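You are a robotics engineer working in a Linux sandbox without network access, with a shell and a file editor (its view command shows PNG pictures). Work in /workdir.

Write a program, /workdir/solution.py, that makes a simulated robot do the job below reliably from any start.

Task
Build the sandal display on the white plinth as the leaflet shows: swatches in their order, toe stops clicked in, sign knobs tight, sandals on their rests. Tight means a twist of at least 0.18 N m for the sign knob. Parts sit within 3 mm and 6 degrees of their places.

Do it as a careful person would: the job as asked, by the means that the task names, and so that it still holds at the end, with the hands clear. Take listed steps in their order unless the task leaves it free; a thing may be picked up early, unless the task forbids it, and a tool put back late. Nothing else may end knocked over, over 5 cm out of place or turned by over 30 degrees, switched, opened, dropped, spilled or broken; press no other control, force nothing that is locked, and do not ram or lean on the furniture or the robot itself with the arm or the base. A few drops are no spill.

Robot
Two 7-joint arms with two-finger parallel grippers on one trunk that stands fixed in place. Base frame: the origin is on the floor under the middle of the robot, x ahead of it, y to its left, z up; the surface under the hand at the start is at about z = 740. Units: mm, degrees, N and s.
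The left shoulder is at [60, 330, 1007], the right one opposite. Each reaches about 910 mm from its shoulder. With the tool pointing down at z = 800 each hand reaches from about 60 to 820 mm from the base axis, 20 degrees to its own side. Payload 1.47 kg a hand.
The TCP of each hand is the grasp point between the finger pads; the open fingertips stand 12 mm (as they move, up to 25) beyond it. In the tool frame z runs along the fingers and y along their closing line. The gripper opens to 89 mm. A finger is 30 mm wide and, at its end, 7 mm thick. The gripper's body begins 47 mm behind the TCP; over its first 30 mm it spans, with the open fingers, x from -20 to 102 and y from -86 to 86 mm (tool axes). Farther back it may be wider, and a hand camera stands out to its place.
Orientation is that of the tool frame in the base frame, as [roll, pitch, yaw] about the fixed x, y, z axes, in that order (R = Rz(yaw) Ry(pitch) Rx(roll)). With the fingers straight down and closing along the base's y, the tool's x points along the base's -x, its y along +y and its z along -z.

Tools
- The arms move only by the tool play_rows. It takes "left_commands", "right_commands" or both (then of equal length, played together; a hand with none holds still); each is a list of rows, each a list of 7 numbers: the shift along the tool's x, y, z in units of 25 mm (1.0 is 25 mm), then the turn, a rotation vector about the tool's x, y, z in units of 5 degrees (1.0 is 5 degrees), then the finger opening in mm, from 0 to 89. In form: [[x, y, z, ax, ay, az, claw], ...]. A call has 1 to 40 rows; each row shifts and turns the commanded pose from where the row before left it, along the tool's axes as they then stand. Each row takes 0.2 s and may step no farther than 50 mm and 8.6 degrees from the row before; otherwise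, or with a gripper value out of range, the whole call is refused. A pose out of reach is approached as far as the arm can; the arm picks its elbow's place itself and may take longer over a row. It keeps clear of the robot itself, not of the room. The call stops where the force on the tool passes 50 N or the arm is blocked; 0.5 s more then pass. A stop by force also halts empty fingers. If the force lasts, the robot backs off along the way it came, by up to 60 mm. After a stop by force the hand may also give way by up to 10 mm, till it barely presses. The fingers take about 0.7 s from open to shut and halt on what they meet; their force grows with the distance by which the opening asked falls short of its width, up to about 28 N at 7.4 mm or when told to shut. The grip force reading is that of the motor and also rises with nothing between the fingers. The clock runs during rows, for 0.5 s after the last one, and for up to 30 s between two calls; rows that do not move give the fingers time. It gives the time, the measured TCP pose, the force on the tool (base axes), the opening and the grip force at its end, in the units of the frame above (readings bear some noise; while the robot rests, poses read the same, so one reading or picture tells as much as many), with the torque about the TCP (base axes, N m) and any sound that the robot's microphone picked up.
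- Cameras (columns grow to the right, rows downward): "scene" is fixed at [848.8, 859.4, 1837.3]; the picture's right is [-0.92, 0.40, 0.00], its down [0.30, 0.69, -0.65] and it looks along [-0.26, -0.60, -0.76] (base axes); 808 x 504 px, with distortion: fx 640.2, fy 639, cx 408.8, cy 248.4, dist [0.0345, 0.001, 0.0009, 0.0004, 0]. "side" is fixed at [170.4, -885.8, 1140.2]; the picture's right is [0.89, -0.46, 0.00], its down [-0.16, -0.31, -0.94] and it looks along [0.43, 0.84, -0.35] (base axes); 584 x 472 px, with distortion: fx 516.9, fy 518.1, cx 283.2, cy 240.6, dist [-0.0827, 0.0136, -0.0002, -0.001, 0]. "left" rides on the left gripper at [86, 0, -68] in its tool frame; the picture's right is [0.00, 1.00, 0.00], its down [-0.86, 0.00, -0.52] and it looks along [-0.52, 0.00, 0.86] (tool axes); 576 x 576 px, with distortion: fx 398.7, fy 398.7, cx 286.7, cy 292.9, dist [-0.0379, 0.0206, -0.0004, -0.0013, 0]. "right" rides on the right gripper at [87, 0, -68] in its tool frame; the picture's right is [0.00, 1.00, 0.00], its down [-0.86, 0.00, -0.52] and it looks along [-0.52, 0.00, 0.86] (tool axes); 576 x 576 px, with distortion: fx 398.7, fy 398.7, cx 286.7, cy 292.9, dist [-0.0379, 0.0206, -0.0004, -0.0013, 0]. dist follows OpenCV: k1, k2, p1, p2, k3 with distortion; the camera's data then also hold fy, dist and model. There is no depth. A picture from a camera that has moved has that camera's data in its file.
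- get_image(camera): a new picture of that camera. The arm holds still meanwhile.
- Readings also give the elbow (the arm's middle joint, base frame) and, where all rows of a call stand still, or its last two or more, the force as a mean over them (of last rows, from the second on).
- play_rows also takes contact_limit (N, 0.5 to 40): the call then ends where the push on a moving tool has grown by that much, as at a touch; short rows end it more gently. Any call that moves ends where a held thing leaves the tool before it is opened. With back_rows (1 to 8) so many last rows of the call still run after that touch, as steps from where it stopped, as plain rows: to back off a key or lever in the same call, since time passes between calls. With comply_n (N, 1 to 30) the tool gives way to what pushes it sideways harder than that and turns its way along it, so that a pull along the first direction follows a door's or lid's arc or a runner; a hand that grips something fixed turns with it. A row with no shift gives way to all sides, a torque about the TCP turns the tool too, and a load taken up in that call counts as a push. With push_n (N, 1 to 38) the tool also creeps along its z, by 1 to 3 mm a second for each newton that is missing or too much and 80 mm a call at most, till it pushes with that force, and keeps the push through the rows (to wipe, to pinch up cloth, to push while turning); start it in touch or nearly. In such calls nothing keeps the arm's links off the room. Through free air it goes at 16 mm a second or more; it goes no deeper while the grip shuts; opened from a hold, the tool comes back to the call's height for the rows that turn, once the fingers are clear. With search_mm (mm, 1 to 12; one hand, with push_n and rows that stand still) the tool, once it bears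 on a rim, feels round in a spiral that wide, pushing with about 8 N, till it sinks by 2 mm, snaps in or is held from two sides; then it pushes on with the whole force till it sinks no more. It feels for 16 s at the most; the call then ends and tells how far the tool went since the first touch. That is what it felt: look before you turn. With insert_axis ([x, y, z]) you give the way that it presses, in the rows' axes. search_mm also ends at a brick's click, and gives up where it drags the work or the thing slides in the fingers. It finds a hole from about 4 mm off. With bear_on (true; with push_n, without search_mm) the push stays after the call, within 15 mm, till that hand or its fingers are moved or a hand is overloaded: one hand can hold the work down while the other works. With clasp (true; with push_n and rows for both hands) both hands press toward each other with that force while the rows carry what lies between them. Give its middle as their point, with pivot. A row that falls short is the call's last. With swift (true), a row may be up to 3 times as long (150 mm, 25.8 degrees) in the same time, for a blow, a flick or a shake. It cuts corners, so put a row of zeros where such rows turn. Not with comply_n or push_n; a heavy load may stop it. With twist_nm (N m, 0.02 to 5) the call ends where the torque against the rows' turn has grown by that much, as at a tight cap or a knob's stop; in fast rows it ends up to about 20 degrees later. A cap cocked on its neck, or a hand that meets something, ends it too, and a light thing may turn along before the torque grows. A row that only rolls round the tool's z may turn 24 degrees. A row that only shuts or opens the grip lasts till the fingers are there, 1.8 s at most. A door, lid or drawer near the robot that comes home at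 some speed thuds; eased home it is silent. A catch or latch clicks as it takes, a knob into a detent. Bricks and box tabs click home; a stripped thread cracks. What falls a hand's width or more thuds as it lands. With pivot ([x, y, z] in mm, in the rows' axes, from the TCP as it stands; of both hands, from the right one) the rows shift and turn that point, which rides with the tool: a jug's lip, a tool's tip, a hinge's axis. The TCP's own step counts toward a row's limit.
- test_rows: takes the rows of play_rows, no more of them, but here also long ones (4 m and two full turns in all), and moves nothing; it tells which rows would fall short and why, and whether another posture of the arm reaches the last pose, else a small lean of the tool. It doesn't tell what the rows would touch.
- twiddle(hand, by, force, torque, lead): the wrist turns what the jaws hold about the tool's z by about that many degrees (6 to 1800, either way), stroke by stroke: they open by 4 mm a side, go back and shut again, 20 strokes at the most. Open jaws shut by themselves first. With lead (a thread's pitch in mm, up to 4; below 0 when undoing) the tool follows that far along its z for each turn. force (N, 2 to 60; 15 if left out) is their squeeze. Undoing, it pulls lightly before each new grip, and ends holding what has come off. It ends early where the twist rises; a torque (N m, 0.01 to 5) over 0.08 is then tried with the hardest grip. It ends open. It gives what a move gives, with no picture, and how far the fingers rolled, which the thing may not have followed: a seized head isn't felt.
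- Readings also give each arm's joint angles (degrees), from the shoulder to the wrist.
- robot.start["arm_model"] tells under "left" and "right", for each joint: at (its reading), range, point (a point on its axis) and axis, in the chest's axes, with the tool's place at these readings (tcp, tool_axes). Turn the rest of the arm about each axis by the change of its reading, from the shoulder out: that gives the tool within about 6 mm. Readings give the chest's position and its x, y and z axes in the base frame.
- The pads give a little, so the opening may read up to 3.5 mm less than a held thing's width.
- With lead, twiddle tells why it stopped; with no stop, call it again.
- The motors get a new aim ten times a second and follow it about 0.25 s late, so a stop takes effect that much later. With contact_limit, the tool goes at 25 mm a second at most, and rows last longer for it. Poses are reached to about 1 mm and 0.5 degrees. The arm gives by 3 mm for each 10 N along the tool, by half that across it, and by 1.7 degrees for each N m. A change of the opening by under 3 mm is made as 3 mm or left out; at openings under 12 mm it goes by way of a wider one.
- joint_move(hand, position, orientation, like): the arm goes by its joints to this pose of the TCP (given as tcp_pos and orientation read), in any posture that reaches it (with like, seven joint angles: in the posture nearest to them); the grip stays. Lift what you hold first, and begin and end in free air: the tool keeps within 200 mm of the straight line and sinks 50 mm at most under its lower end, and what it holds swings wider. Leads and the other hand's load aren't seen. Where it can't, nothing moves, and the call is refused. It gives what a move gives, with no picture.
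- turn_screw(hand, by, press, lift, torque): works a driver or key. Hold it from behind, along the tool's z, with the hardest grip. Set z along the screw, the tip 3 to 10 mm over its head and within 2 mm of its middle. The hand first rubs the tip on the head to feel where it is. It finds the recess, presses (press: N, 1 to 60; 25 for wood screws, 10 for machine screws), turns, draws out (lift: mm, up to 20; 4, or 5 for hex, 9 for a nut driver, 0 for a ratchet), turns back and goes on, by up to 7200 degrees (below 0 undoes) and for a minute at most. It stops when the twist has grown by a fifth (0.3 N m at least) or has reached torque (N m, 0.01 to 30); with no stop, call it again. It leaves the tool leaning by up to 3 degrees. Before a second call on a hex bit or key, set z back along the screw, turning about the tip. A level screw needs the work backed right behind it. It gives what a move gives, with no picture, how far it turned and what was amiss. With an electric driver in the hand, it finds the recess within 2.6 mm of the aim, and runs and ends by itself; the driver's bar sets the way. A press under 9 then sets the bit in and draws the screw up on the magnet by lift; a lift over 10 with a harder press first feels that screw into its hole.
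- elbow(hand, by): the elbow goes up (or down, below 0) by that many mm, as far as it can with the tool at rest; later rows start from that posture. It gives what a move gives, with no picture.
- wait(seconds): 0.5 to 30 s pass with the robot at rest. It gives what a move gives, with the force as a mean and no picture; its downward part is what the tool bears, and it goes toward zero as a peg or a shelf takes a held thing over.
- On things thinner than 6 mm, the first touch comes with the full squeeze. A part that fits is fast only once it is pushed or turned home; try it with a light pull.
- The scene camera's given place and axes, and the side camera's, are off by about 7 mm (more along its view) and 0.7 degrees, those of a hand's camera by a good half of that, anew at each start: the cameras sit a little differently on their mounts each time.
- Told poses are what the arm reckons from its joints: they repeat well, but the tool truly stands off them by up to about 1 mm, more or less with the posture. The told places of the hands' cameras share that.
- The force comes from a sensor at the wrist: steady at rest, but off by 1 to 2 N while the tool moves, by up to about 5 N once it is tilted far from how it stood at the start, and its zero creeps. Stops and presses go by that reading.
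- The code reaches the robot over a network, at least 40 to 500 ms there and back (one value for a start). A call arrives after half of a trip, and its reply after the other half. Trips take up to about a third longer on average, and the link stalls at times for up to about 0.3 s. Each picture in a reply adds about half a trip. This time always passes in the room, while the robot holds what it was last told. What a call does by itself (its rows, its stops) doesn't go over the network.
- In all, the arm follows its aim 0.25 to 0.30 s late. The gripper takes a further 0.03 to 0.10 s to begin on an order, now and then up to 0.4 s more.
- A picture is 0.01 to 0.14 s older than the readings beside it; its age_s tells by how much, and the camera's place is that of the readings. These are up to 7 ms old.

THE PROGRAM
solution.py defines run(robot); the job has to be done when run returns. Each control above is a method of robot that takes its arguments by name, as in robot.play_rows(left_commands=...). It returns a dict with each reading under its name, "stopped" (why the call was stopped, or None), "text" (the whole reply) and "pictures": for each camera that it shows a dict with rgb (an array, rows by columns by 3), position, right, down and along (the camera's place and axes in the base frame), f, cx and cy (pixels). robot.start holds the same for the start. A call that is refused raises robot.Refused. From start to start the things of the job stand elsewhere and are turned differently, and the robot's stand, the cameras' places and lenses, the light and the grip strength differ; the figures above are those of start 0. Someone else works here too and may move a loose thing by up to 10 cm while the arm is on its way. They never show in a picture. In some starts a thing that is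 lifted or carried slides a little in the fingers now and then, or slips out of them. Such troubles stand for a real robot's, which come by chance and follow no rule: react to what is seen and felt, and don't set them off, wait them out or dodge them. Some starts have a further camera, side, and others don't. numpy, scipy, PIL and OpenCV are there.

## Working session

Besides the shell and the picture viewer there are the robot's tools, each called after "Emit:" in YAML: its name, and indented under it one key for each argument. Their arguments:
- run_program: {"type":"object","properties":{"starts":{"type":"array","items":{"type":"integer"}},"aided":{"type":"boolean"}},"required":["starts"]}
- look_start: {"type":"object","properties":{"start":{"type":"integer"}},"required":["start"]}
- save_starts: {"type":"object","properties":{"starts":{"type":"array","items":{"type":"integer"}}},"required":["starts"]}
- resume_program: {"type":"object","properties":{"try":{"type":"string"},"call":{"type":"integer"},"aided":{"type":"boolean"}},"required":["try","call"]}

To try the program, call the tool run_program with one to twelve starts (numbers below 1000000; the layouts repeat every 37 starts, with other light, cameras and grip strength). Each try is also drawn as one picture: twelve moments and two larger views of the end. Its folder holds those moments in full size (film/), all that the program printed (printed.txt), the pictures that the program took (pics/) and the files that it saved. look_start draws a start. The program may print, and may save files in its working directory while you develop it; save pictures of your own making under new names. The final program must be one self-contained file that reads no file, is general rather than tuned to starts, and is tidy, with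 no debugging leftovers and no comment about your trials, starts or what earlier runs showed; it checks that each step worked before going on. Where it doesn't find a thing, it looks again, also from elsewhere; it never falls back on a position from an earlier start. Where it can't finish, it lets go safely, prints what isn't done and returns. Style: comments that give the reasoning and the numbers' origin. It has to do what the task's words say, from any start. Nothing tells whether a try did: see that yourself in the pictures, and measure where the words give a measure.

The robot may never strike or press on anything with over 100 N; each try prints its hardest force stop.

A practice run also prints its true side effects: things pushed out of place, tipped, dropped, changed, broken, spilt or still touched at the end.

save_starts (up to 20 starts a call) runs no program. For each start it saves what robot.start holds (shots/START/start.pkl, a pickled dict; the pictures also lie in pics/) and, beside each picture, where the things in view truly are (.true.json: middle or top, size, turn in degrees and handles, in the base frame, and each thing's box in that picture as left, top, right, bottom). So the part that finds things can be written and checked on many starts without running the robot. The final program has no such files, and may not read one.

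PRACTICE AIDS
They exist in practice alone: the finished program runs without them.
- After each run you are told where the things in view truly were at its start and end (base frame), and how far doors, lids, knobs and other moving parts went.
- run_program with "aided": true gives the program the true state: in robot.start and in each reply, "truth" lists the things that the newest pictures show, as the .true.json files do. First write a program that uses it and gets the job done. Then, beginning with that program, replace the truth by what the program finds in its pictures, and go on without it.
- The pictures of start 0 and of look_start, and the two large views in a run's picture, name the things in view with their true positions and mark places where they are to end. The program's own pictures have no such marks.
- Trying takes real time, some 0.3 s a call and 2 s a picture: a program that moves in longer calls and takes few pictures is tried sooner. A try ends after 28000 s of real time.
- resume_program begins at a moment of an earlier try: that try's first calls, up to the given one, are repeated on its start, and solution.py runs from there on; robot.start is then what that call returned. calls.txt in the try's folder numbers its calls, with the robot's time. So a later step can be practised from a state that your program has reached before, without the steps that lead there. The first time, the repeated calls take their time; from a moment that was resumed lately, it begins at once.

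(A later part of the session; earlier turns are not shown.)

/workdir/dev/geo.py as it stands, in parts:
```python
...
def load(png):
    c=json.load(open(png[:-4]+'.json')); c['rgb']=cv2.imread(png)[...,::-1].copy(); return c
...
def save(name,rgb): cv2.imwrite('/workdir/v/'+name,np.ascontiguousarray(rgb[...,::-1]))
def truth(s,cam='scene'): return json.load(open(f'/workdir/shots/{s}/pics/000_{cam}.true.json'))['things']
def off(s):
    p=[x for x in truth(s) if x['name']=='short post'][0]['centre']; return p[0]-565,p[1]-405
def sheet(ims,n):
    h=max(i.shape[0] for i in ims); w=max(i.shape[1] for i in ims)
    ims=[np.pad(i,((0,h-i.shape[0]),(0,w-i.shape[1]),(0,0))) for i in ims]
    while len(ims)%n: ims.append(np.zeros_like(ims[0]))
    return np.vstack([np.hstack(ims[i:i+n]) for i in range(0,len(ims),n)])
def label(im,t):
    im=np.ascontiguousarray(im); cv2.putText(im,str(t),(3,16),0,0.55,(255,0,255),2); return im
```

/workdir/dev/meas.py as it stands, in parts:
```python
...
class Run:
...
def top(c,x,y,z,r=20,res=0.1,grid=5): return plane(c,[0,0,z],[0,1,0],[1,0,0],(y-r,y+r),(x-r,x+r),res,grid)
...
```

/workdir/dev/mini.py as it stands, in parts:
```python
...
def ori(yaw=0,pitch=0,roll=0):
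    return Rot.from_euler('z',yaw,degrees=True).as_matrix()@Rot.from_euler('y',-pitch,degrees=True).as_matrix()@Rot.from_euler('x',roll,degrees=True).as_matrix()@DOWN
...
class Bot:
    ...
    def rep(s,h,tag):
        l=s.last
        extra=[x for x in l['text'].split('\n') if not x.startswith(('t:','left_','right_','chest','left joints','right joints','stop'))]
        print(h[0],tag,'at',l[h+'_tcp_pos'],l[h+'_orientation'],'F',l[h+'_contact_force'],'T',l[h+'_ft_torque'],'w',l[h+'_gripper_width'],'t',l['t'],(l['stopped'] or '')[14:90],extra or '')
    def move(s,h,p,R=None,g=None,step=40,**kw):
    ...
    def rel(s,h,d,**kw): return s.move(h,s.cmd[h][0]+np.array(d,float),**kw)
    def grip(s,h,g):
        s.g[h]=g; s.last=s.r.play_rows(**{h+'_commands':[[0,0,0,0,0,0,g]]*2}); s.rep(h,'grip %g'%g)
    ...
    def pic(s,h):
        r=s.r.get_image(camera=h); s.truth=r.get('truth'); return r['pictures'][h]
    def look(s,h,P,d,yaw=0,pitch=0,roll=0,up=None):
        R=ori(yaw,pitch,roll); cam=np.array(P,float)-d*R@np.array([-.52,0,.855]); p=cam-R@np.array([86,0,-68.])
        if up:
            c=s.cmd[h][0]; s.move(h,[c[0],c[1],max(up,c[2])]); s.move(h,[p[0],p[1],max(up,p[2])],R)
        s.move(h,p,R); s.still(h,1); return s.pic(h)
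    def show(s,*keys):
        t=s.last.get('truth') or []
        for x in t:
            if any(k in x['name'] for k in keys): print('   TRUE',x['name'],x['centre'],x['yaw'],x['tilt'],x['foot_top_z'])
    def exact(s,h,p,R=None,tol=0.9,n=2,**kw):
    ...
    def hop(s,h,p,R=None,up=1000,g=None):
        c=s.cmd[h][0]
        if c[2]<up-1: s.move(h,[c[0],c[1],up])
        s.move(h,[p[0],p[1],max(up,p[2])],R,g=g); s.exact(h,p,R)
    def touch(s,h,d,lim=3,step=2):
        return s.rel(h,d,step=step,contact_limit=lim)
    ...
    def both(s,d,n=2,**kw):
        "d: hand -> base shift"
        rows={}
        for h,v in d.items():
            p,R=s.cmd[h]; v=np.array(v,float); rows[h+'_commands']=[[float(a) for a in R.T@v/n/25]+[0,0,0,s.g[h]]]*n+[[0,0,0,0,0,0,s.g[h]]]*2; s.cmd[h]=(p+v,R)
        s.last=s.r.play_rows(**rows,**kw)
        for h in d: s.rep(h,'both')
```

View /workdir/v/a.png

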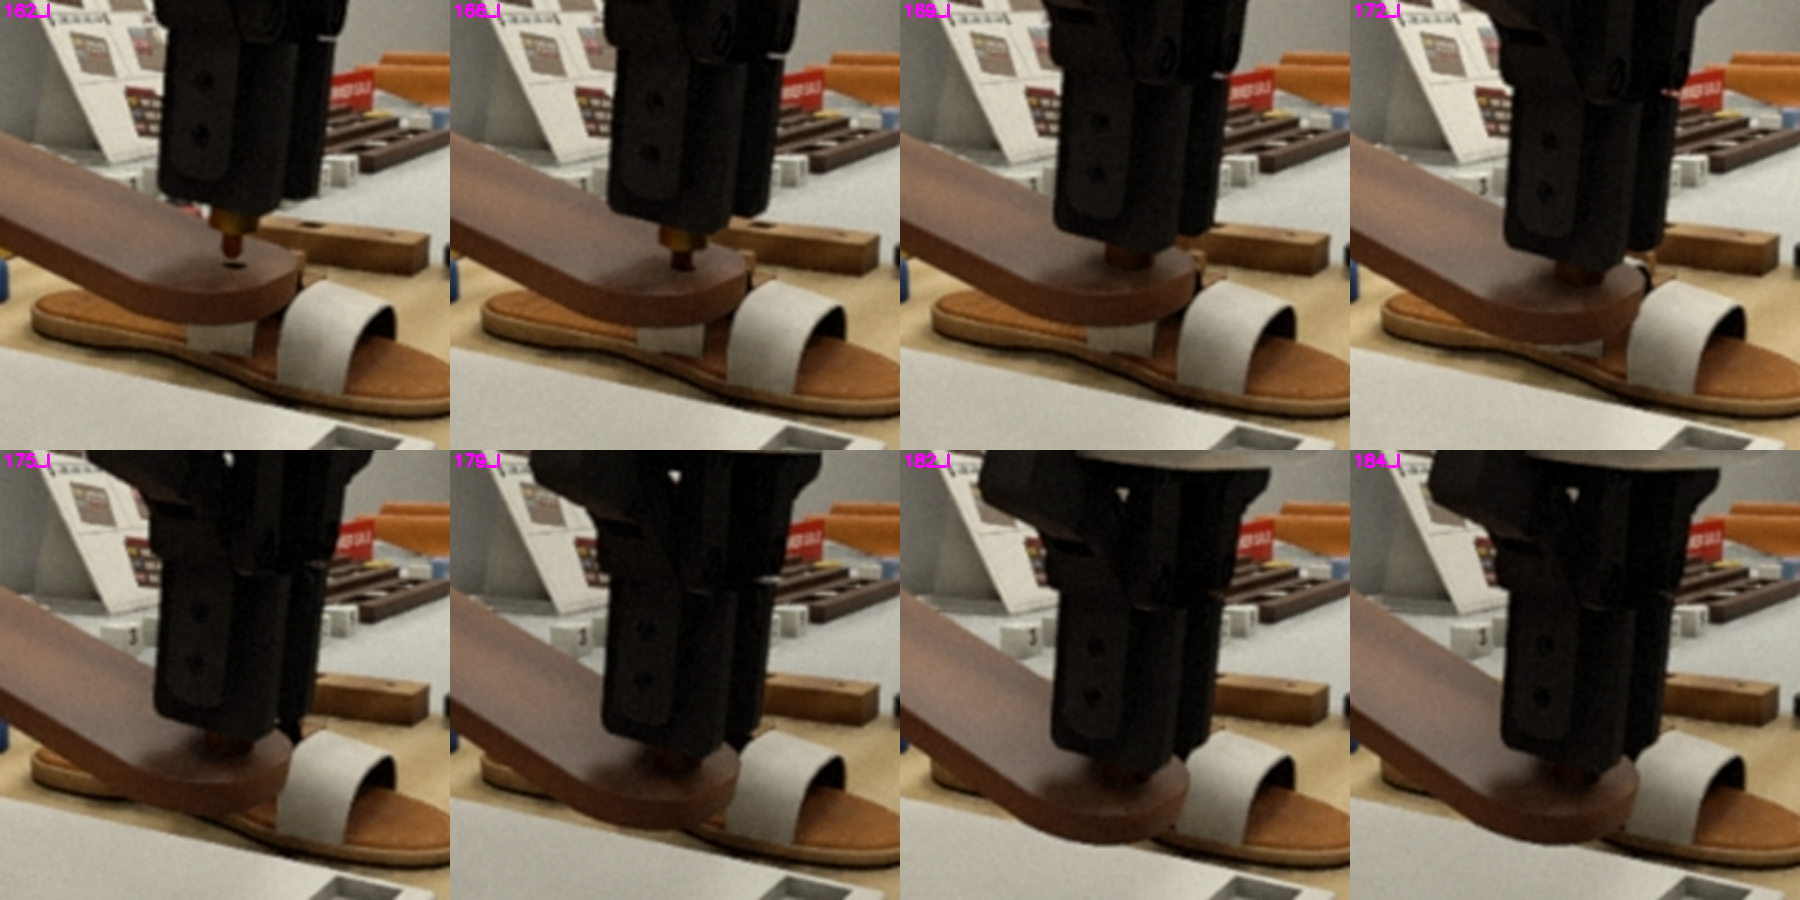

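```bash
cd /workdir; grep -n "" runs/014_start0/calls.txt | sed -n '120,140p' | tr '\n' ';'; cat > dev/exp.py <<'EOF'
def run(robot):
    b=Bot(robot); b.g={'left':75,'right':75}
    h,o='right','left'
    def tl():
        t=[x for x in b.last['truth'] if 'rest' in x['name'] and x['centre'][1]<0]; print('   rest',t and (t[0]['centre'],t[0]['yaw'],t[0]['tilt'],t[0]['foot_top_z']), [l for l in b.last['text'].split('\n') if 'ound' in l or 'click' in l])
    b.hop(o,[400,430,1050],ori(),1000)
    b.hop(h,[510,-414.5,840],ori(0,0),1000,g=36); b.exact(h,[510,-414.5,803],step=10); b.grip(h,0); b.rel(h,[0,0,40],step=10)
    R=ori(-20,20); tip=np.array([545+80,-55,864.5+30])
    b.hop(o,tip-R[:,2]*24.5+[0,0,25],R,1000,g=0); b.pic(o)
    for i in range(9):
        b.rel(o,[0,0,-5],step=5); tl()
        t=[x for x in b.last['truth'] if 'rest' in x['name'] and x['centre'][1]<0]
        if t and t[0]['tilt']<=1: break
    b.rep(o,'heel')
    b.hop(h,[419.7,-53.8,854+46],ori(),1000); b.pic(h)
    b.both({h:[0,0,-6]}); b.both({h:[0,0,-5]}); tl()
    for i in range(12):
        b.both({h:[0,0,-2],o:[0,0,-3]}); tl()
        if 'click' in b.last['text'] or b.last['stopped'] or b.last['left_contact_force'][2]>43: break
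    b.pic(h); b.pic('side')
EOF
cat dev/mini.py dev/exp.py > solution.py
```

```text
120:120 179.2 s play_rows;121:121 180.6 s play_rows;122:122 181.5 s play_rows;123:123 183.0 s play_rows;124:124 184.4 s play_rows;125:125 185.3 s play_rows;126:126 188.1 s play_rows;127:127 189.2 s play_rows;128:128 190.1 s play_rows;129:129 190.2 s get_image;130:130 191.7 s play_rows;131:131 194.3 s play_rows;132:132 195.6 s play_rows;133:133 196.4 s play_rows;134:134 197.3 s play_rows;135:135 197.4 s get_image;136:136 197.6 s get_image;137:137 199.2 s play_rows;138:138 200.6 s play_rows;139:139 200.7 s get_image;140:140 202.3 s play_rows;
```

Emit:
resume_program:
  try: "009_start0"
  call: 113
  aided: true

```text
start 0: the program ran to its end; ended at 226 s after 45 calls; force stops 0; side effects: display rest long is still touched; display stop long is still touched; picture: runs/015_start0/film.png
truly, at the start (base frame, mm): yellow leather swatch middle [748.0, -318.0, 756.0], turned -67.0 degrees; black leather swatch middle [697.0, -458.0, 756.0], turned -175.0 degrees; green leather swatch middle [729.0, -259.0, 761.0], turned 122.0 degrees; red leather swatch middle [661.0, -412.0, 761.0], turned -15.0 degrees; blue leather swatch middle [680.0, -236.0, 761.0], turned 175.0 degrees; ticket holder middle [380.0, -443.0, 762.0], turned -142.0 degrees; display ticket middle [403.0, 402.0, 773.0], turned -90.0 degrees; short post middle [565.0, 405.0, 787.0], turned 90.0 degrees; shoe rest middle [514.0, 320.0, 781.0], turned -180.0 degrees; sign pole middle [620.0, 405.0, 853.0], turned 90.0 degrees; chalk two-strap sandal middle [515.0, 216.0, 774.0], turned -180.0 degrees; long post middle [565.0, -415.0, 802.0], turned 90.0 degrees; shoe rest middle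 [514.0, -330.0, 781.0], turned -180.0 degrees; sign pole middle [620.0, -415.0, 853.0], turned 90.0 degrees; chalk two-strap sandal middle [515.0, -225.0, 774.0], turned -180.0 degrees; display sign middle [703.0, 300.0, 777.0], turned -90.0 degrees
truly, at the end (base frame, mm): yellow leather swatch middle [749.0, -318.0, 756.0], turned -66.0 degrees; black leather swatch middle [697.0, -458.0, 756.0], turned -174.0 degrees; green leather swatch middle [729.0, -259.0, 761.0], turned 122.0 degrees; red leather swatch middle [661.0, -412.0, 761.0], turned -15.0 degrees; blue leather swatch middle [680.0, -236.0, 761.0], turned 175.0 degrees; ticket holder middle [380.0, -443.0, 762.0], turned -142.0 degrees; display ticket middle [403.0, 402.0, 773.0], turned -90.0 degrees; short post middle [544.0, 45.0, 802.0], turned 90.0 degrees; shoe rest middle [522.0, 45.0, 839.0], turned -180.0 degrees; sign pole middle [620.0, 405.0, 853.0], turned 90.0 degrees; chalk two-strap sandal middle [515.0, 216.0, 774.0], turned -180.0 degrees; long post middle [546.0, -55.0, 816.0], turned 87.0 degrees; shoe rest middle [526.0, -54.0, 870.0], turned 177.0 degrees; sign pole middle [620.0, -415.0, 853.0], turned 90.0 degrees; chalk two-strap sandal middle [516.0, -225.0, 774.0], turned -180.0 degrees; display sign middle [703.0, 300.0, 777.0], turned -90.0 degrees
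-1.5, 0.0, 13.6] T [0.03, 0.04, 0.01] w 12.7 t 213.4  
l both at [616.7, -54.7, 920.1] [-179.9, 20.5, 159.8] F [-3.6, 1.3, 18.0] T [0.18, 0.19, -0.08] w 0.0 t 213.4  
   rest ([525.0, -54.0, 869.0], 178.0, 3, [839.0, 899.0]) []
r both at [420.7, -49.9, 888.3] [179.7, 0.4, -179.5] F [-2.2, 0.0, 16.7] T [0.02, 0.06, 0.01] w 12.7 t 214.8  
l both at [616.9, -55.6, 920.1] [-179.9, 20.6, 159.7] F [-4.8, 1.9, 21.4] T [0.23, 0.25, -0.1] w 0.0 t 214.8  
   rest ([525.0, -54.0, 869.0], 178.0, 3, [838.0, 900.0]) []
r both at [420.7, -49.5, 887.5] [179.6, 0.5, -179.5] F [-2.5, -0.1, 19.9] T [0.04, 0.05, 0.02] w 12.7 t 216.3  
l both at [616.4, -55.9, 920.4] [-179.9, 20.7, 159.7] F [-5.5, 2.3, 25.2] T [0.26, 0.24, -0.11] w 0.0 t 216.3  
   rest ([525.0, -54.0, 869.0], 178.0, 4, [838.0, 900.0]) []
r both at [420.9, -49.3, 886.0] [179.5, 0.5, -179.5] F [-1.9, 0.5, 21.3] T [0.0, 0.05, 0.01] w 12.7 t 217.8  
l both at [617.0, -56.3, 919.9] [-179.8, 20.9, 159.7] F [-5.8, 2.8, 28.3] T [0.3, 0.27, -0.1] w 0.0 t 217.8  
   rest ([525.0, -54.0, 869.0], 177.0, 3, [839.0, 899.0]) []
r both at [421.0, -49.3, 884.7] [179.5, 0.6, -179.5] F [-2.5, 0.3, 22.3] T [0.04, 0.02, 0.02] w 12.7 t 219.3  
l both at [617.4, -56.7, 919.6] [-179.9, 21.0, 159.7] F [-5.7, 3.2, 30.6] T [0.32, 0.28, -0.12] w 0.0 t 219.3  
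   rest ([525.0, -54.0, 869.0], 177.0, 3, [839.0, 899.0]) []
r both at [421.3, -49.6, 882.1] [179.6, 0.6, -179.5] F [-2.1, 0.7, 21.5] T [0.03, 0.04, 0.01] w 12.7 t 220.7  
l both at [618.2, -56.5, 917.1] [-179.8, 21.2, 159.9] F [-3.8, 2.6, 31.4] T [0.27, 0.22, -0.07] w 0.0 t 220.7  
   rest ([526.0, -54.0, 869.0], 177.0, 1, [843.0, 895.0]) []
r both at [421.4, -48.3, 881.6] [179.6, 0.7, -179.5] F [-1.9, 0.3, 24.5] T [-0.04, 0.01, 0.0] w 12.7 t 222.2  
l both at [618.1, -56.8, 917.3] [-179.8, 21.3, 159.7] F [-5.0, 3.2, 35.6] T [0.36, 0.27, -0.15] w 0.0 t 222.2  
   rest ([526.0, -54.0, 869.0], 177.0, 1, [843.0, 896.0]) []
r both at [421.8, -47.9, 880.5] [179.6, 0.7, -179.4] F [-2.6, 0.2, 25.7] T [-0.01, 0.06, 0.01] w 12.7 t 223.7  
l both at [618.4, -57.4, 916.3] [-179.7, 21.5, 159.8] F [-4.4, 3.5, 37.4] T [0.34, 0.25, -0.15] w 0.0 t 223.7  
   rest ([526.0, -54.0, 870.0], 177.0, 1, [845.0, 894.0]) []
r both at [422.2, -47.7, 880.0] [179.5, 0.9, -179.6] F [-3.6, -0.3, 29.4] T [-0.05, 0.02, -0.05] w 12.7 t 225.1  
l both at [618.9, -57.9, 916.4] [-179.8, 21.5, 159.6] F [-5.9, 5.2, 41.6] T [0.39, 0.31, -0.2] w 0.0 t 225.1  
   rest ([526.0, -54.0, 870.0], 177.0, 1, [844.0, 895.0]) []
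```

```bash
cd /workdir/dev; cut -c1-170 ../runs/015_start0/printed.txt | head -32
```

```text
r grip 0 at [509.9, -414.6, 802.8] [180.0, -0.3, -179.7] F [-0.1, 0.0, 0.2] T [0.0, -0.01, 0.02] w 12.7 t 184.7  
   rest ([521.0, -54.0, 869.0], -180.0, 5, [835.0, 903.0]) []
   rest ([521.0, -54.0, 869.0], -180.0, 5, [835.0, 903.0]) []
   rest ([521.0, -54.0, 869.0], -180.0, 5, [835.0, 903.0]) []
   rest ([521.0, -54.0, 869.0], 180.0, 4, [836.0, 902.0]) []
   rest ([525.0, -54.0, 870.0], 180.0, 1, [843.0, 896.0]) []
l heel at [617.4, -52.9, 918.0] [-180.0, 20.0, 160.0] F [0.0, -0.1, 0.1] T [0.02, 0.0, -0.02] w 0.0 t 196.2  
r both at [419.9, -53.3, 894.4] [179.9, 0.4, -179.8] F [0.0, -0.1, -0.1] T [0.02, 0.0, 0.01] w 12.7 t 206.1  
r both at [420.3, -54.1, 890.3] [179.8, 0.5, -179.8] F [0.7, 0.1, 2.0] T [0.03, -0.05, 0.01] w 12.7 t 207.5  
   rest ([525.0, -54.0, 869.0], -180.0, 2, [841.0, 898.0]) []
r both at [420.2, -52.8, 889.7] [179.8, 0.6, -179.7] F [0.4, 0.0, 4.8] T [0.02, -0.05, 0.02] w 12.7 t 209.0  
l both at [616.9, -52.8, 919.4] [-179.9, 20.1, 159.9] F [-1.5, 0.3, 7.0] T [0.07, 0.09, -0.04] w 0.0 t 209.0  
   rest ([525.0, -54.0, 869.0], 180.0, 3, [840.0, 898.0]) []
r both at [420.1, -52.1, 889.2] [179.8, 0.7, -179.7] F [0.0, 0.1, 7.4] T [-0.02, -0.07, 0.01] w 12.7 t 210.4  
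l both at [616.8, -53.6, 919.8] [-179.9, 20.2, 159.8] F [-2.3, 0.7, 10.0] T [0.11, 0.13, -0.06] w 0.0 t 210.4  
   rest ([525.0, -54.0, 869.0], 179.0, 3, [840.0, 899.0]) []
r both at [420.6, -51.8, 889.0] [179.8, 0.3, -179.6] F [-1.7, 0.0, 11.0] T [0.02, 0.03, 0.01] w 12.7 t 211.9  
l both at [616.9, -54.3, 919.9] [-179.9, 20.4, 159.8] F [-3.1, 1.4, 14.4] T [0.13, 0.18, -0.09] w 0.0 t 211.9  
   rest ([525.0, -54.0, 869.0], 179.0, 3, [839.0, 899.0]) []
r both at [420.6, -50.5, 888.3] [179.7, 0.4, -179.6] F [-1.5, 0.0, 13.6] T [0.03, 0.04, 0.01] w 12.7 t 213.4  
l both at [616.7, -54.7, 920.1] [-179.9, 20.5, 159.8] F [-3.6, 1.3, 18.0] T [0.18, 0.19, -0.08] w 0.0 t 213.4  
   rest ([525.0, -54.0, 869.0], 178.0, 3, [839.0, 899.0]) []
r both at [420.7, -49.9, 888.3] [179.7, 0.4, -179.5] F [-2.2, 0.0, 16.7] T [0.02, 0.06, 0.01] w 12.7 t 214.8  
l both at [616.9, -55.6, 920.1] [-179.9, 20.6, 159.7] F [-4.8, 1.9, 21.4] T [0.23, 0.25, -0.1] w 0.0 t 214.8  
   rest ([525.0, -54.0, 869.0], 178.0, 3, [838.0, 900.0]) []
r both at [420.7, -49.5, 887.5] [179.6, 0.5, -179.5] F [-2.5, -0.1, 19.9] T [0.04, 0.05, 0.02] w 12.7 t 216.3  
l both at [616.4, -55.9, 920.4] [-179.9, 20.7, 159.7] F [-5.5, 2.3, 25.2] T [0.26, 0.24, -0.11] w 0.0 t 216.3  
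   rest ([525.0, -54.0, 869.0], 178.0, 4, [838.0, 900.0]) []
r both at [420.9, -49.3, 886.0] [179.5, 0.5, -179.5] F [-1.9, 0.5, 21.3] T [0.0, 0.05, 0.01] w 12.7 t 217.8  
l both at [617.0, -56.3, 919.9] [-179.8, 20.9, 159.7] F [-5.8, 2.8, 28.3] T [0.3, 0.27, -0.1] w 0.0 t 217.8  
   rest ([525.0, -54.0, 869.0], 177.0, 3, [839.0, 899.0]) []
r both at [421.0, -49.3, 884.7] [179.5, 0.6, -179.5] F [-2.5, 0.3, 22.3] T [0.04, 0.02, 0.02] w 12.7 t 219.3  
```

```bash
cd /workdir; sed -n '140,146p' runs/014_start0/calls.txt | tr '\n' ';'; cat > dev/exp.py <<'EOF'
def run(robot):
    b=Bot(robot); b.g={'left':89,'right':0}
    h,o='right','left'
    def tl():
        t=[x for x in b.last['truth'] if 'rest' in x['name'] and x['centre'][1]<0]; print('   rest',t and (t[0]['centre'],t[0]['yaw'],t[0]['tilt'],t[0]['foot_top_z']), [l for l in b.last['text'].split('\n') if 'ound' in l or 'click' in l])
    b.grip(h,30); b.rel(h,[0,0,45],step=10); b.pic(o); b.grip(h,0)
    R=ori(-20,20); tip=np.array([545+86,-55,865.5+30])
    b.hop(o,tip-R[:,2]*24.5+[0,0,25],R,1000,g=0)
    for i in range(9):
        b.rel(o,[0,0,-5],step=5)
        t=[x for x in b.last['truth'] if 'rest' in x['name'] and x['centre'][1]<0]
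        if t and t[0]['tilt']<=1: break
    b.rep(o,'heel'); tl()
    b.exact(h,[418.5,-53.5,854+26+24.5+4],ori()); b.pic(h)
    b.both({h:[0,0,-5]}); tl()
    for i in range(12):
        b.both({h:[0,0,-2],o:[0,0,-3]}); tl()
        if 'click' in b.last['text'] or b.last['stopped'] or b.last['left_contact_force'][2]>43: break
    b.pic(h); b.pic('side')
EOF
cat dev/mini.py dev/exp.py > solution.py
```

```text
140 202.3 s play_rows;141 203.8 s play_rows;142 203.8 s get_image;143 205.4 s play_rows;144 206.8 s play_rows;145 206.9 s get_image;146 208.5 s play_rows;
```

Emit:
resume_program:
  try: "014_start0"
  call: 143
  aided: true

```text
start 0: the program ran to its end; ended at 245 s after 33 calls; force stops 0; side effects: display rest long is still touched; display stop long is still touched; picture: runs/016_start0/film.png
truly, at the start (base frame, mm): yellow leather swatch middle [748.0, -318.0, 756.0], turned -67.0 degrees; black leather swatch middle [697.0, -458.0, 756.0], turned -175.0 degrees; green leather swatch middle [729.0, -259.0, 761.0], turned 122.0 degrees; red leather swatch middle [661.0, -412.0, 761.0], turned -15.0 degrees; blue leather swatch middle [680.0, -236.0, 761.0], turned 175.0 degrees; ticket holder middle [380.0, -443.0, 762.0], turned -142.0 degrees; display ticket middle [403.0, 402.0, 773.0], turned -90.0 degrees; short post middle [565.0, 405.0, 787.0], turned 90.0 degrees; shoe rest middle [514.0, 320.0, 781.0], turned -180.0 degrees; sign pole middle [620.0, 405.0, 853.0], turned 90.0 degrees; chalk two-strap sandal middle [515.0, 216.0, 774.0], turned -180.0 degrees; long post middle [565.0, -415.0, 802.0], turned 90.0 degrees; shoe rest middle [514.0, -330.0, 781.0], turned -180.0 degrees; sign pole middle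 [620.0, -415.0, 853.0], turned 90.0 degrees; chalk two-strap sandal middle [515.0, -225.0, 774.0], turned -180.0 degrees; display sign middle [703.0, 300.0, 777.0], turned -90.0 degrees
truly, at the end (base frame, mm): yellow leather swatch middle [749.0, -318.0, 756.0], turned -66.0 degrees; black leather swatch middle [697.0, -458.0, 756.0], turned -174.0 degrees; green leather swatch middle [729.0, -259.0, 761.0], turned 122.0 degrees; red leather swatch middle [661.0, -412.0, 761.0], turned -15.0 degrees; blue leather swatch middle [680.0, -236.0, 761.0], turned 175.0 degrees; ticket holder middle [380.0, -443.0, 762.0], turned -142.0 degrees; display ticket middle [403.0, 402.0, 773.0], turned -90.0 degrees; short post middle [544.0, 45.0, 802.0], turned 90.0 degrees; shoe rest middle [522.0, 45.0, 839.0], turned -180.0 degrees; sign pole middle [620.0, 405.0, 853.0], turned 90.0 degrees; chalk two-strap sandal middle [515.0, 216.0, 774.0], turned -180.0 degrees; long post middle [546.0, -55.0, 816.0], turned 87.0 degrees; shoe rest middle [525.0, -54.0, 869.0], turned 176.0 degrees; sign pole middle [620.0, -415.0, 853.0], turned 90.0 degrees; chalk two-strap sandal middle [516.0, -225.0, 774.0], turned -180.0 degrees; display sign middle [703.0, 300.0, 777.0], turned -90.0 degrees
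0.03, 0.0] w 0.0 t 232.8  
l both at [623.5, -54.3, 919.3] [-180.0, 20.4, 160.1] F [-0.4, 0.4, 15.2] T [0.17, 0.09, -0.06] w 0.0 t 232.8  
   rest ([524.0, -54.0, 869.0], 179.0, 2, [842.0, 897.0]) []
r both at [420.2, -50.9, 900.1] [179.5, 0.5, -179.9] F [-1.9, 0.0, 13.4] T [-0.04, 0.05, 0.0] w 0.0 t 234.3  
l both at [623.4, -54.7, 919.7] [180.0, 20.5, 160.0] F [-0.9, 0.7, 18.8] T [0.22, 0.09, -0.09] w 0.0 t 234.3  
   rest ([525.0, -54.0, 869.0], 178.0, 2, [842.0, 897.0]) []
r both at [420.4, -50.7, 899.6] [179.4, 0.6, -179.9] F [-2.1, 0.2, 16.2] T [-0.04, 0.09, 0.0] w 0.0 t 235.8  
l both at [623.5, -55.9, 919.9] [180.0, 20.6, 160.0] F [-1.5, 1.2, 22.5] T [0.25, 0.15, -0.1] w 0.0 t 235.8  
   rest ([524.0, -54.0, 869.0], 178.0, 2, [841.0, 897.0]) []
r both at [419.9, -49.7, 899.0] [179.4, 0.6, -179.9] F [-4.1, 0.5, 19.8] T [-0.06, 0.11, 0.01] w 0.0 t 237.3  ['heard: snap']
l both at [623.5, -56.3, 919.9] [-179.9, 20.8, 160.1] F [-2.0, 1.7, 25.6] T [0.25, 0.17, -0.07] w 0.0 t 237.3  ['heard: snap']
   rest ([525.0, -54.0, 869.0], 178.0, 2, [841.0, 897.0]) []
r both at [419.8, -49.0, 898.5] [179.3, 0.6, -180.0] F [-4.8, -0.3, 23.2] T [-0.03, 0.15, -0.05] w 0.0 t 238.7  
l both at [623.2, -56.2, 920.1] [-179.9, 20.9, 160.0] F [-2.4, 1.8, 29.4] T [0.29, 0.21, -0.08] w 0.0 t 238.7  
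   rest ([525.0, -54.0, 869.0], 178.0, 2, [841.0, 898.0]) []
r both at [419.9, -48.5, 898.2] [179.3, 0.6, 179.9] F [-6.1, -0.5, 26.8] T [-0.09, 0.16, -0.13] w 0.0 t 240.2  
l both at [623.2, -56.7, 920.3] [-180.0, 21.0, 159.9] F [-3.3, 3.0, 33.3] T [0.35, 0.27, -0.16] w 0.0 t 240.2  
   rest ([525.0, -54.0, 869.0], 177.0, 3, [840.0, 898.0]) []
r both at [419.9, -47.1, 898.1] [179.3, 0.7, 179.9] F [-6.3, -0.6, 29.3] T [-0.09, 0.19, -0.14] w 0.0 t 241.7  
l both at [623.2, -57.6, 920.3] [-179.9, 21.2, 159.9] F [-3.5, 3.9, 37.9] T [0.37, 0.26, -0.18] w 0.0 t 241.7  
   rest ([525.0, -54.0, 869.0], 177.0, 3, [840.0, 898.0]) []
r both at [420.1, -47.0, 897.6] [179.3, 0.7, -180.0] F [-7.7, -0.7, 33.4] T [-0.08, 0.2, -0.16] w 0.0 t 243.1  
l both at [623.1, -58.2, 920.6] [-179.9, 21.3, 159.8] F [-4.7, 4.6, 41.7] T [0.39, 0.3, -0.19] w 0.0 t 243.1  
   rest ([525.0, -54.0, 869.0], 176.0, 3, [839.0, 899.0]) []
r both at [420.1, -46.2, 897.1] [179.2, 0.9, 179.9] F [-7.4, -0.8, 36.6] T [-0.12, 0.2, -0.17] w 0.0 t 244.6  
l both at [623.2, -58.9, 921.1] [-179.8, 21.4, 159.7] F [-6.3, 5.1, 45.7] T [0.46, 0.37, -0.2] w 0.0 t 244.6  
   rest ([525.0, -54.0, 869.0], 176.0, 3, [839.0, 899.0]) []
```

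```bash
cd /workdir/dev; cut -c1-170 ../runs/016_start0/printed.txt | head -22
```

```text
r grip 30 at [412.6, -52.9, 875.9] [-179.9, 5.9, 179.9] F [-0.2, 0.0, 0.2] T [0.01, -0.02, 0.01] w 29.6 t 206.6  
r grip 0 at [412.8, -53.0, 921.5] [180.0, 6.0, 179.9] F [-0.1, 0.1, 0.0] T [-0.01, 0.0, 0.0] w 0.0 t 209.7  
l heel at [622.5, -52.6, 918.8] [179.8, 19.7, 160.2] F [0.3, -0.2, 0.2] T [0.03, -0.03, -0.01] w 0.0 t 223.3  
   rest ([523.0, -54.0, 870.0], -180.0, 1, [845.0, 895.0]) []
r both at [418.2, -53.8, 904.0] [179.7, 0.3, -180.0] F [0.0, 0.0, 0.2] T [0.01, 0.01, 0.02] w 0.0 t 226.9  
   rest ([523.0, -54.0, 870.0], -180.0, 1, [845.0, 895.0]) []
r both at [418.8, -52.9, 903.1] [179.7, 0.4, 180.0] F [0.2, 0.0, 2.7] T [-0.02, 0.01, 0.01] w 0.0 t 228.4  
l both at [623.0, -53.0, 918.6] [179.9, 19.8, 160.1] F [0.1, -0.1, 3.9] T [0.08, 0.02, -0.03] w 0.0 t 228.4  
   rest ([524.0, -54.0, 870.0], 180.0, 1, [844.0, 895.0]) []
r both at [418.7, -53.1, 902.2] [179.6, 0.4, 180.0] F [-0.3, 0.1, 5.0] T [-0.02, -0.01, 0.02] w 0.0 t 229.8  
l both at [622.9, -53.6, 918.8] [179.9, 20.1, 160.1] F [0.6, 0.1, 7.6] T [0.12, 0.06, -0.05] w 0.0 t 229.8  
   rest ([524.0, -54.0, 870.0], 180.0, 1, [843.0, 896.0]) []
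r both at [419.4, -52.4, 901.7] [179.6, 0.5, 180.0] F [-0.7, 0.2, 8.2] T [-0.04, 0.04, 0.01] w 0.0 t 231.3  
l both at [623.3, -54.1, 919.1] [179.9, 20.2, 160.1] F [-0.2, 0.4, 11.7] T [0.15, 0.06, -0.07] w 0.0 t 231.3  
   rest ([524.0, -54.0, 869.0], 179.0, 2, [843.0, 896.0]) []
r both at [419.9, -51.6, 900.8] [179.6, 0.6, -179.9] F [-1.2, 0.1, 10.6] T [-0.02, 0.03, 0.0] w 0.0 t 232.8  
l both at [623.5, -54.3, 919.3] [-180.0, 20.4, 160.1] F [-0.4, 0.4, 15.2] T [0.17, 0.09, -0.06] w 0.0 t 232.8  
   rest ([524.0, -54.0, 869.0], 179.0, 2, [842.0, 897.0]) []
r both at [420.2, -50.9, 900.1] [179.5, 0.5, -179.9] F [-1.9, 0.0, 13.4] T [-0.04, 0.05, 0.0] w 0.0 t 234.3  
l both at [623.4, -54.7, 919.7] [180.0, 20.5, 160.0] F [-0.9, 0.7, 18.8] T [0.22, 0.09, -0.09] w 0.0 t 234.3  
   rest ([525.0, -54.0, 869.0], 178.0, 2, [842.0, 897.0]) []
r both at [420.4, -50.7, 899.6] [179.4, 0.6, -179.9] F [-2.1, 0.2, 16.2] T [-0.04, 0.09, 0.0] w 0.0 t 235.8  
```

```bash
cd /workdir/dev; python3 -c "
from geo import *
for s in range(37):
    ox,oy=off(s); T={}
    for cam in ('scene','left','right','side'):
        try:
            for x in truth(s,cam): T[(x['name'],x['centre'][1]>oy)]=x
        except Exception as e: pass
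    def f(x): return '%d,%d,%d/%d/%d'%(x['centre'][0]-ox,x['centre'][1]-oy,x['centre'][2],x['yaw'],x['tilt'])
    sw=' '.join(k[0][:3]+':'+'%d,%d/%d'%(x['centre'][0]-ox,x['centre'][1]-oy,x['tilt']) for k,x in T.items() if 'swatch' in k[0])
    print(s,(int(ox),int(oy)),sw,'H',[f(x) for k,x in T.items() if 'holder' in k[0]][0])
"
```

```text
0 (0, 0) yel:748,-318/27 bla:697,-458/28 gre:729,-259/0 red:661,-412/0 blu:680,-236/0 H 380,-443,762/-142/0
1 (0, -50) yel:670,-417/0 bla:664,-325/0 gre:721,-228/0 red:761,-441/90 blu:749,-387/0 H 361,-371,753/87/0
2 (-100, 50) yel:721,-315/0 bla:703,-363/0 gre:667,-201/0 red:634,-460/0 blu:510,-468/90 H 402,-410,762/-90/0
3 (-50, 0) yel:712,-238/0 bla:686,-420/0 gre:748,-323/28 red:615,-459/0 blu:696,-283/0 H 547,-466,757/-25/29
4 (-50, 100) yel:703,-195/0 bla:770,-248/90 gre:748,-405/26 red:677,-417/0 blu:725,-458/0 H 402,-410,762/-90/0
5 (-100, 50) yel:703,-195/0 bla:763,-391/90 gre:679,-341/0 red:748,-255/27 blu:765,-311/90 H 394,-398,762/127/0
6 (50, 0) yel:681,-208/0 bla:761,-248/90 gre:664,-427/0 red:734,-415/0 blu:703,-307/0 H 425,-436,762/-118/0
7 (-50, 50) yel:716,-247/0 bla:757,-298/90 gre:654,-430/0 red:767,-423/90 blu:659,-190/0 H 451,-480,752/2/90
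8 (-50, 100) yel:662,-191/0 bla:748,-365/0 gre:679,-417/0 red:707,-179/0 blu:703,-307/0 H 457,-409,762/179/0
9 (0, 100) yel:703,-195/0 bla:748,-447/0 gre:727,-247/0 red:672,-360/0 blu:670,-240/0 H 402,-427,762/-33/0
10 (50, 50) yel:730,60/0 bla:749,-437/0 gre:703,-251/0 red:429,-459/0 blu:727,-305/0 H 565,-478,752/-9/90
11 (50, -50) yel:712,-204/0 bla:748,-328/0 gre:675,-424/0 red:453,-483/0 blu:666,-335/0 H 623,-460,758/93/14
12 (-100, 0) yel:668,-431/0 bla:721,-264/0 gre:660,-259/0 red:748,-322/28 blu:732,-422/0 H 402,-410,762/-90/0
13 (50, 100) yel:656,-478/90 bla:711,-340/0 gre:747,-284/29 red:769,-446/90 blu:668,-195/0 H 393,-396,762/29/0
14 (0, 100) yel:703,-195/0 bla:415,-181/0 gre:717,-318/0 red:747,-458/0 blu:467,-427/0 H 390,-430,762/17/0
15 (0, -50) yel:731,-171/0 bla:589,-459/26 gre:710,-350/0 red:704,-238/0 blu:657,-245/0 H 411,-398,762/110/0
16 (50, 50) yel:731,-140/0 bla:749,-322/0 gre:703,-251/0 red:766,-383/90 blu:688,-336/0 H 387,-464,752/177/90
17 (50, -50) yel:703,-195/0 bla:473,-434/0 gre:676,-265/0 red:742,-458/0 blu:827,-308/0 H 395,-456,759/-123/15
18 (0, 0) yel:526,-475/90 bla:696,-324/0 gre:676,-253/0 red:677,-390/0 blu:749,-248/0 H 373,-459,753/-29/0
19 (50, -100) yel:703,-195/0 bla:659,-458/0 gre:658,-222/0 red:733,-432/0 blu:703,-307/0 H 440,-400,762/113/0
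20 (0, -50) yel:730,-18/0 bla:703,-363/0 gre:676,-251/0 red:681,-443/0 blu:739,-457/27 H 399,-476,752/-170/90
21 (-50, 50) yel:728,-32/0 bla:467,-472/90 gre:666,-252/0 red:749,-343/0 blu:720,-187/0 H 402,-410,762/-90/0
22 (-100, 100) yel:703,-195/0 bla:670,-353/0 gre:722,-459/0 red:732,-299/0 blu:505,-476/0 H 402,-410,762/-90/0
23 (50, -100) yel:662,-198/0 bla:668,-415/0 gre:772,-283/90 red:718,-183/0 blu:731,-345/0 H 446,-395,762/30/0
24 (0, 0) yel:681,-179/0 bla:733,-393/0 gre:692,-259/0 red:666,-431/0 blu:703,-307/0 H 417,-476,752/178/90
25 (0, 100) yel:730,100/0 bla:703,-363/0 gre:667,-206/0 red:721,-404/0 blu:703,-307/0 H 369,-424,761/9/19
26 (50, 50) yel:663,-196/0 bla:463,-400/0 gre:749,-450/23 red:750,-314/20 blu:734,-367/0 H 382,-431,762/-125/0
27 (-50, 50) yel:676,-301/0 bla:668,-389/0 gre:747,-247/28 red:671,-477/90 blu:750,-293/0 H 383,-471,752/155/90
28 (0, -50) yel:696,-223/0 bla:749,-405/0 gre:688,-359/0 red:613,-460/0 blu:751,-343/19 H 384,-434,762/68/0
29 (0, -50) yel:750,-341/0 bla:660,-239/0 gre:703,-251/0 red:717,-435/0 blu:712,-189/0 H 402,-410,762/-90/0
30 (50, 50) yel:729,-284/0 bla:660,-407/0 gre:709,-238/0 red:570,-460/0 blu:675,-290/0 H 486,-472,752/-180/90
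31 (0, -100) yel:697,-334/0 bla:750,-330/23 gre:764,-439/90 red:749,-384/0 blu:727,-102/0 H 375,-473,752/-20/90
32 (50, 50) yel:703,-195/0 bla:657,-425/0 gre:678,-370/0 red:748,-253/27 blu:755,-352/90 H 764,-447,752/-112/90
33 (50, -50) yel:676,-457/29 bla:686,-406/0 gre:765,-257/90 red:737,-459/0 blu:534,-458/27 H 381,-444,762/-122/0
34 (0, 0) yel:627,-458/27 bla:750,-335/0 gre:659,-180/0 red:677,-402/0 blu:694,-303/0 H 394,-471,752/4/90
35 (50, -50) yel:675,-193/0 bla:691,-247/0 gre:749,-296/0 red:657,-408/0 blu:703,-307/0 H 506,-474,752/179/90
36 (0, -100) yel:722,-183/0 bla:549,-459/0 gre:718,-263/0 red:698,-390/0 blu:676,-267/0 H 359,-421,753/-96/0
```

```bash
cd /workdir; cat > dev/exp.py <<'EOF'
def run(robot):
    b=Bot(robot); b.g={'left':89,'right':89}
    b.hop('right',[400,-430,1050],ori(),1000); b.show('pole')
    h='left'
    b.hop(h,[400,330,1080],ori(),1080)
    b.look(h,[683,113,960],200,-20,20); b.look(h,[683,113,960],170,-40,55); b.look(h,[683,-123,960],200,-50,45); b.look(h,[683,-5,960],260,-10,45)
    b.hop(h,[500,330,1080],ori(),1080)
    R=ori(90,-25)
    b.hop(h,[703,350,860],R,1050,g=44); b.pic(h); b.exact(h,[703,350,803],step=10); b.grip(h,0); b.rel(h,[0,0,60],step=10); b.pic(h); b.show('sign')
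    b.hop(h,[683.5,45,1060],R,1060); b.pic(h); b.show('sign')
    b.look('right',[683,-100,985],200,30,70,up=1000)
    b.move(h,[683.5,45,1030]); b.pic(h); b.pic('right'); b.show('sign')
    b.touch(h,[0,0,-30],2); b.show('sign'); b.pic('right')
EOF
cat dev/mini.py dev/exp.py > solution.py
```

```text
(no output)
```

Emit:
resume_program:
  try: "010_start0"
  call: 223
  aided: true

```text
start 0: the program ran to its end; ended at 392 s after 48 calls; force stops 0; side effects: display stop long on the floor; display header is still touched; picture: runs/017_start0/film.png
truly, at the start (base frame, mm): yellow leather swatch middle [748.0, -318.0, 756.0], turned -67.0 degrees; black leather swatch middle [697.0, -458.0, 756.0], turned -175.0 degrees; green leather swatch middle [729.0, -259.0, 761.0], turned 122.0 degrees; red leather swatch middle [661.0, -412.0, 761.0], turned -15.0 degrees; blue leather swatch middle [680.0, -236.0, 761.0], turned 175.0 degrees; ticket holder middle [380.0, -443.0, 762.0], turned -142.0 degrees; display ticket middle [403.0, 402.0, 773.0], turned -90.0 degrees; short post middle [565.0, 405.0, 787.0], turned 90.0 degrees; shoe rest middle [514.0, 320.0, 781.0], turned -180.0 degrees; sign pole middle [620.0, 405.0, 853.0], turned 90.0 degrees; chalk two-strap sandal middle [515.0, 216.0, 774.0], turned -180.0 degrees; long post middle [565.0, -415.0, 802.0], turned 90.0 degrees; shoe rest middle [514.0, -330.0, 781.0], turned -180.0 degrees; sign pole middle [620.0, -415.0, 853.0], turned 90.0 degrees; chalk two-strap sandal middle [515.0, -225.0, 774.0], turned -180.0 degrees; display sign middle [703.0, 300.0, 777.0], turned -90.0 degrees
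truly, at the end (base frame, mm): yellow leather swatch middle [749.0, -318.0, 756.0], turned -66.0 degrees; black leather swatch middle [697.0, -458.0, 756.0], turned -174.0 degrees; green leather swatch middle [729.0, -259.0, 761.0], turned 122.0 degrees; red leather swatch middle [661.0, -412.0, 761.0], turned -15.0 degrees; blue leather swatch middle [680.0, -236.0, 761.0], turned 175.0 degrees; ticket holder middle [380.0, -443.0, 762.0], turned -142.0 degrees; display ticket middle [403.0, 402.0, 773.0], turned -90.0 degrees; short post middle [544.0, 45.0, 802.0], turned 90.0 degrees; shoe rest middle [522.0, 45.0, 839.0], turned -180.0 degrees; sign pole middle [684.0, 113.0, 867.0], turned 90.0 degrees; chalk two-strap sandal middle [515.0, 216.0, 774.0], turned -180.0 degrees; long post middle [543.0, -55.0, 817.0], turned 90.0 degrees; shoe rest middle [521.0, -55.0, 869.0], turned -180.0 degrees; sign pole middle [684.0, -123.0, 867.0], turned 90.0 degrees; chalk two-strap sandal middle [515.0, -225.0, 774.0], turned -180.0 degrees; display sign middle [683.0, -6.0, 975.0], turned -90.0 degrees
   TRUE sign pole [684.0, 113.0, 867.0] 90.0 0 [765.0, 970.0]
   TRUE sign pole [684.0, -123.0, 867.0] 90.0 0 [765.0, 970.0]
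l grip 0 at [702.8, 350.6, 802.9] [179.9, -24.8, -90.2] F [-0.2, -0.5, -0.5] T [0.09, 0.04, -0.03] w 14.0 t 372.3  
   TRUE sign pole [684.0, 113.0, 867.0] 90.0 0 [765.0, 970.0]
   TRUE sign pole [684.0, -123.0, 867.0] 90.0 0 [765.0, 970.0]
   TRUE display sign [703.0, 301.0, 838.0] -90.0 0 [809.0, 866.0]
   TRUE sign pole [684.0, 113.0, 867.0] 90.0 0 [765.0, 970.0]
   TRUE sign pole [684.0, -123.0, 867.0] 90.0 0 [765.0, 970.0]
   TRUE display sign [683.0, -5.0, 1035.0] -90.0 0 [1006.0, 1063.0]
   TRUE sign pole [684.0, 113.0, 867.0] 90.0 0 [765.0, 970.0]
   TRUE sign pole [684.0, -123.0, 867.0] 90.0 0 [765.0, 970.0]
   TRUE display sign [683.0, -5.0, 1005.0] -90.0 0 [976.0, 1033.0]
l to [ 683.5   45.  1000. ] at [683.3, 44.8, 1000.4] [179.8, -25.0, -90.1] F [0.0, -0.3, -1.4] T [0.12, 0.02, -0.03] w 14.0 t 391.9  
   TRUE sign pole [684.0, 113.0, 867.0] 90.0 0 [765.0, 970.0]
   TRUE sign pole [684.0, -123.0, 867.0] 90.0 0 [765.0, 970.0]
   TRUE display sign [683.0, -6.0, 975.0] -90.0 0 [946.0, 1003.0]
```

```bash
cd /workdir/dev; python3 -c "
from geo import *
fs=sorted(glob.glob('../runs/017_start0/pics/*.png'))
ims=[label(cv2.resize(load(f)['rgb'][::-1,::-1],(440,440),interpolation=cv2.INTER_AREA),f.split('/')[-1][:5]) for f in fs[-12:]]
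save('a.png',sheet(ims,4))
"
```

```text
(no output)
```

View /workdir/v/a.png

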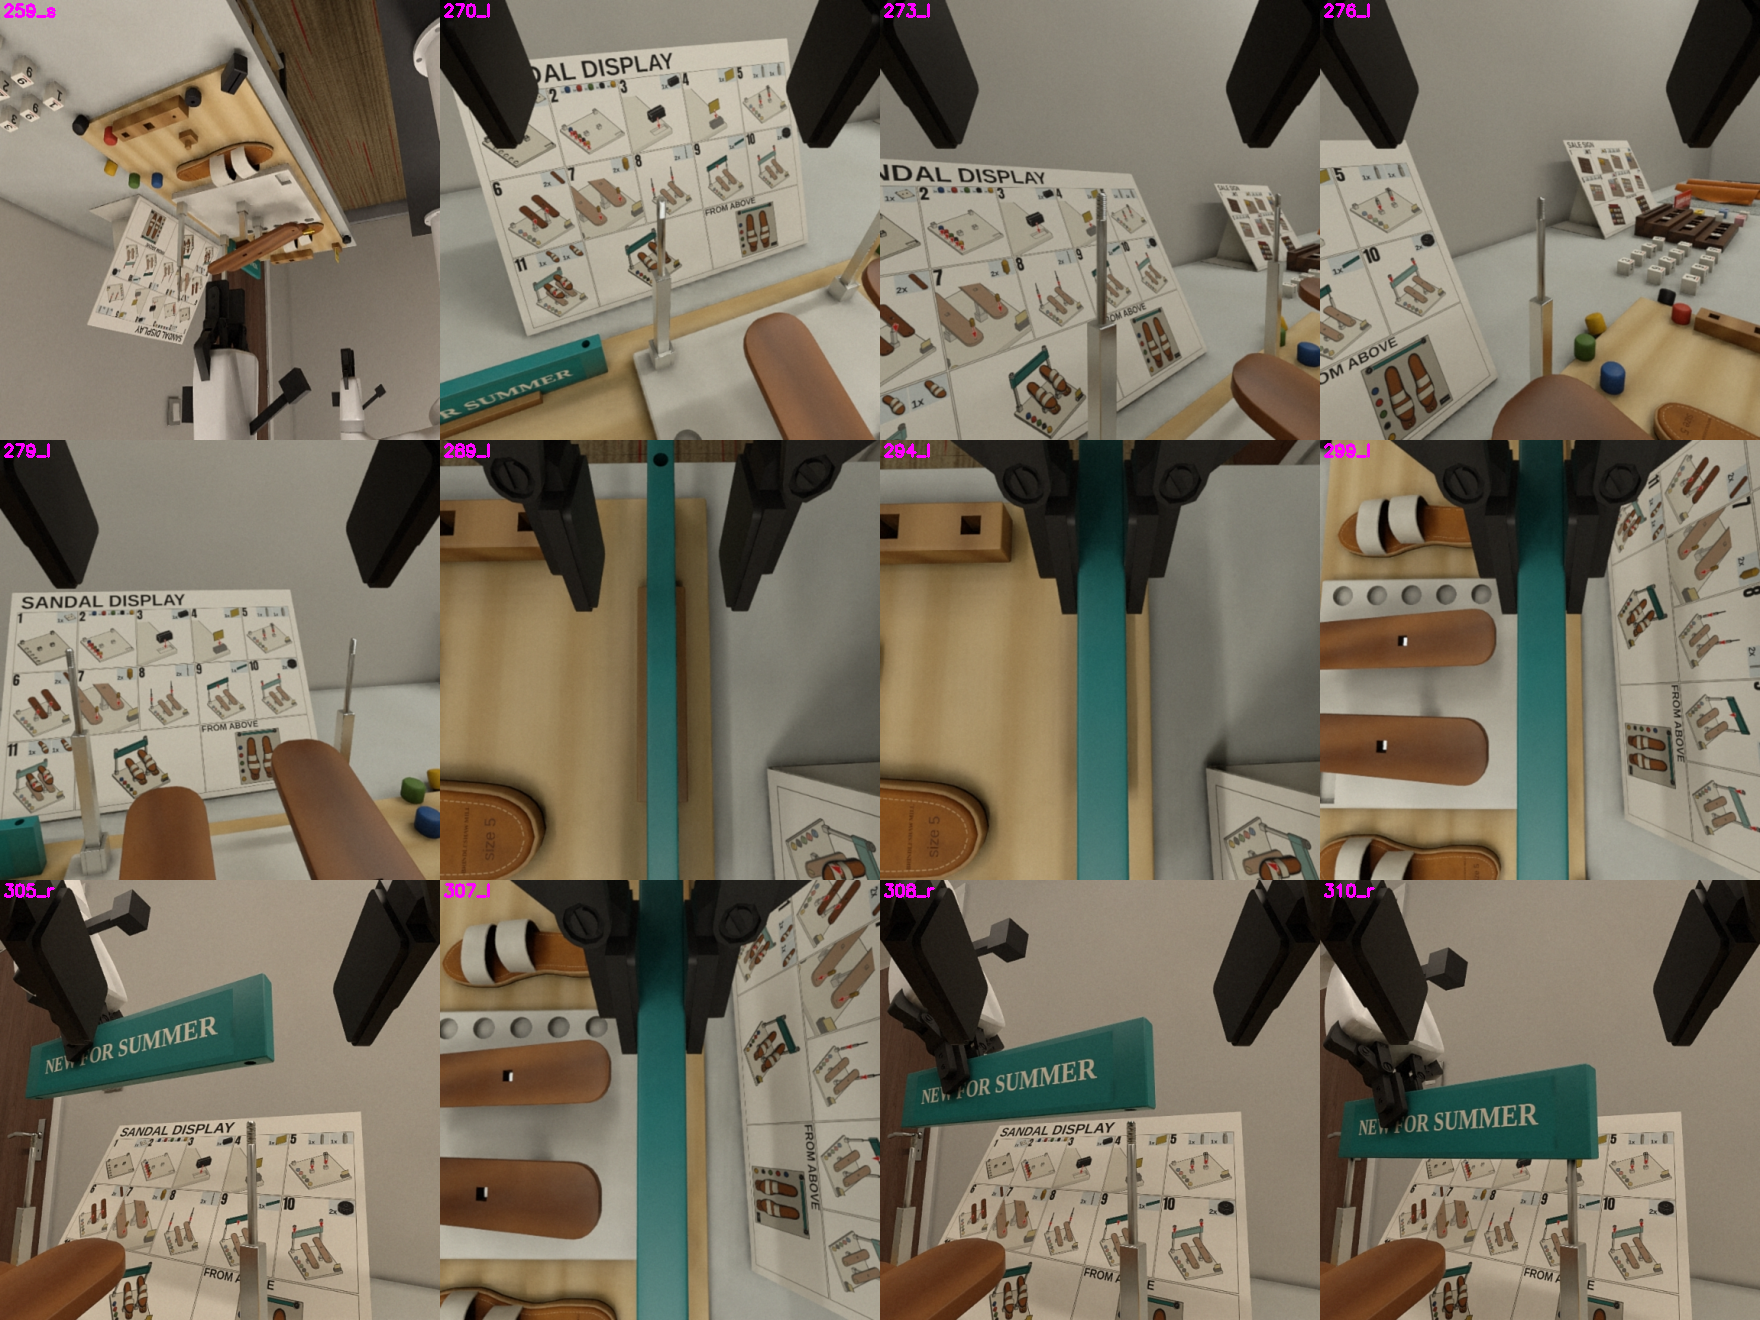

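```bash
cd /workdir/dev; python3 -c "
from meas import *
r=Run('005')
rows=[np.hstack([top(r(n),462,-426,766.5,25,0.14,5) for n in (147,153,164,170,176)])]
c=r(68); print(onz(c,[[233,68]],760))
rows.append(np.hstack([top(r(n),368,361,758,25,0.14,5) for n in (50,68,74,80,92)]))
save('a.png',np.vstack(rows))
"
```

```text
[[321.05985504 362.19965344 760.        ]]
```

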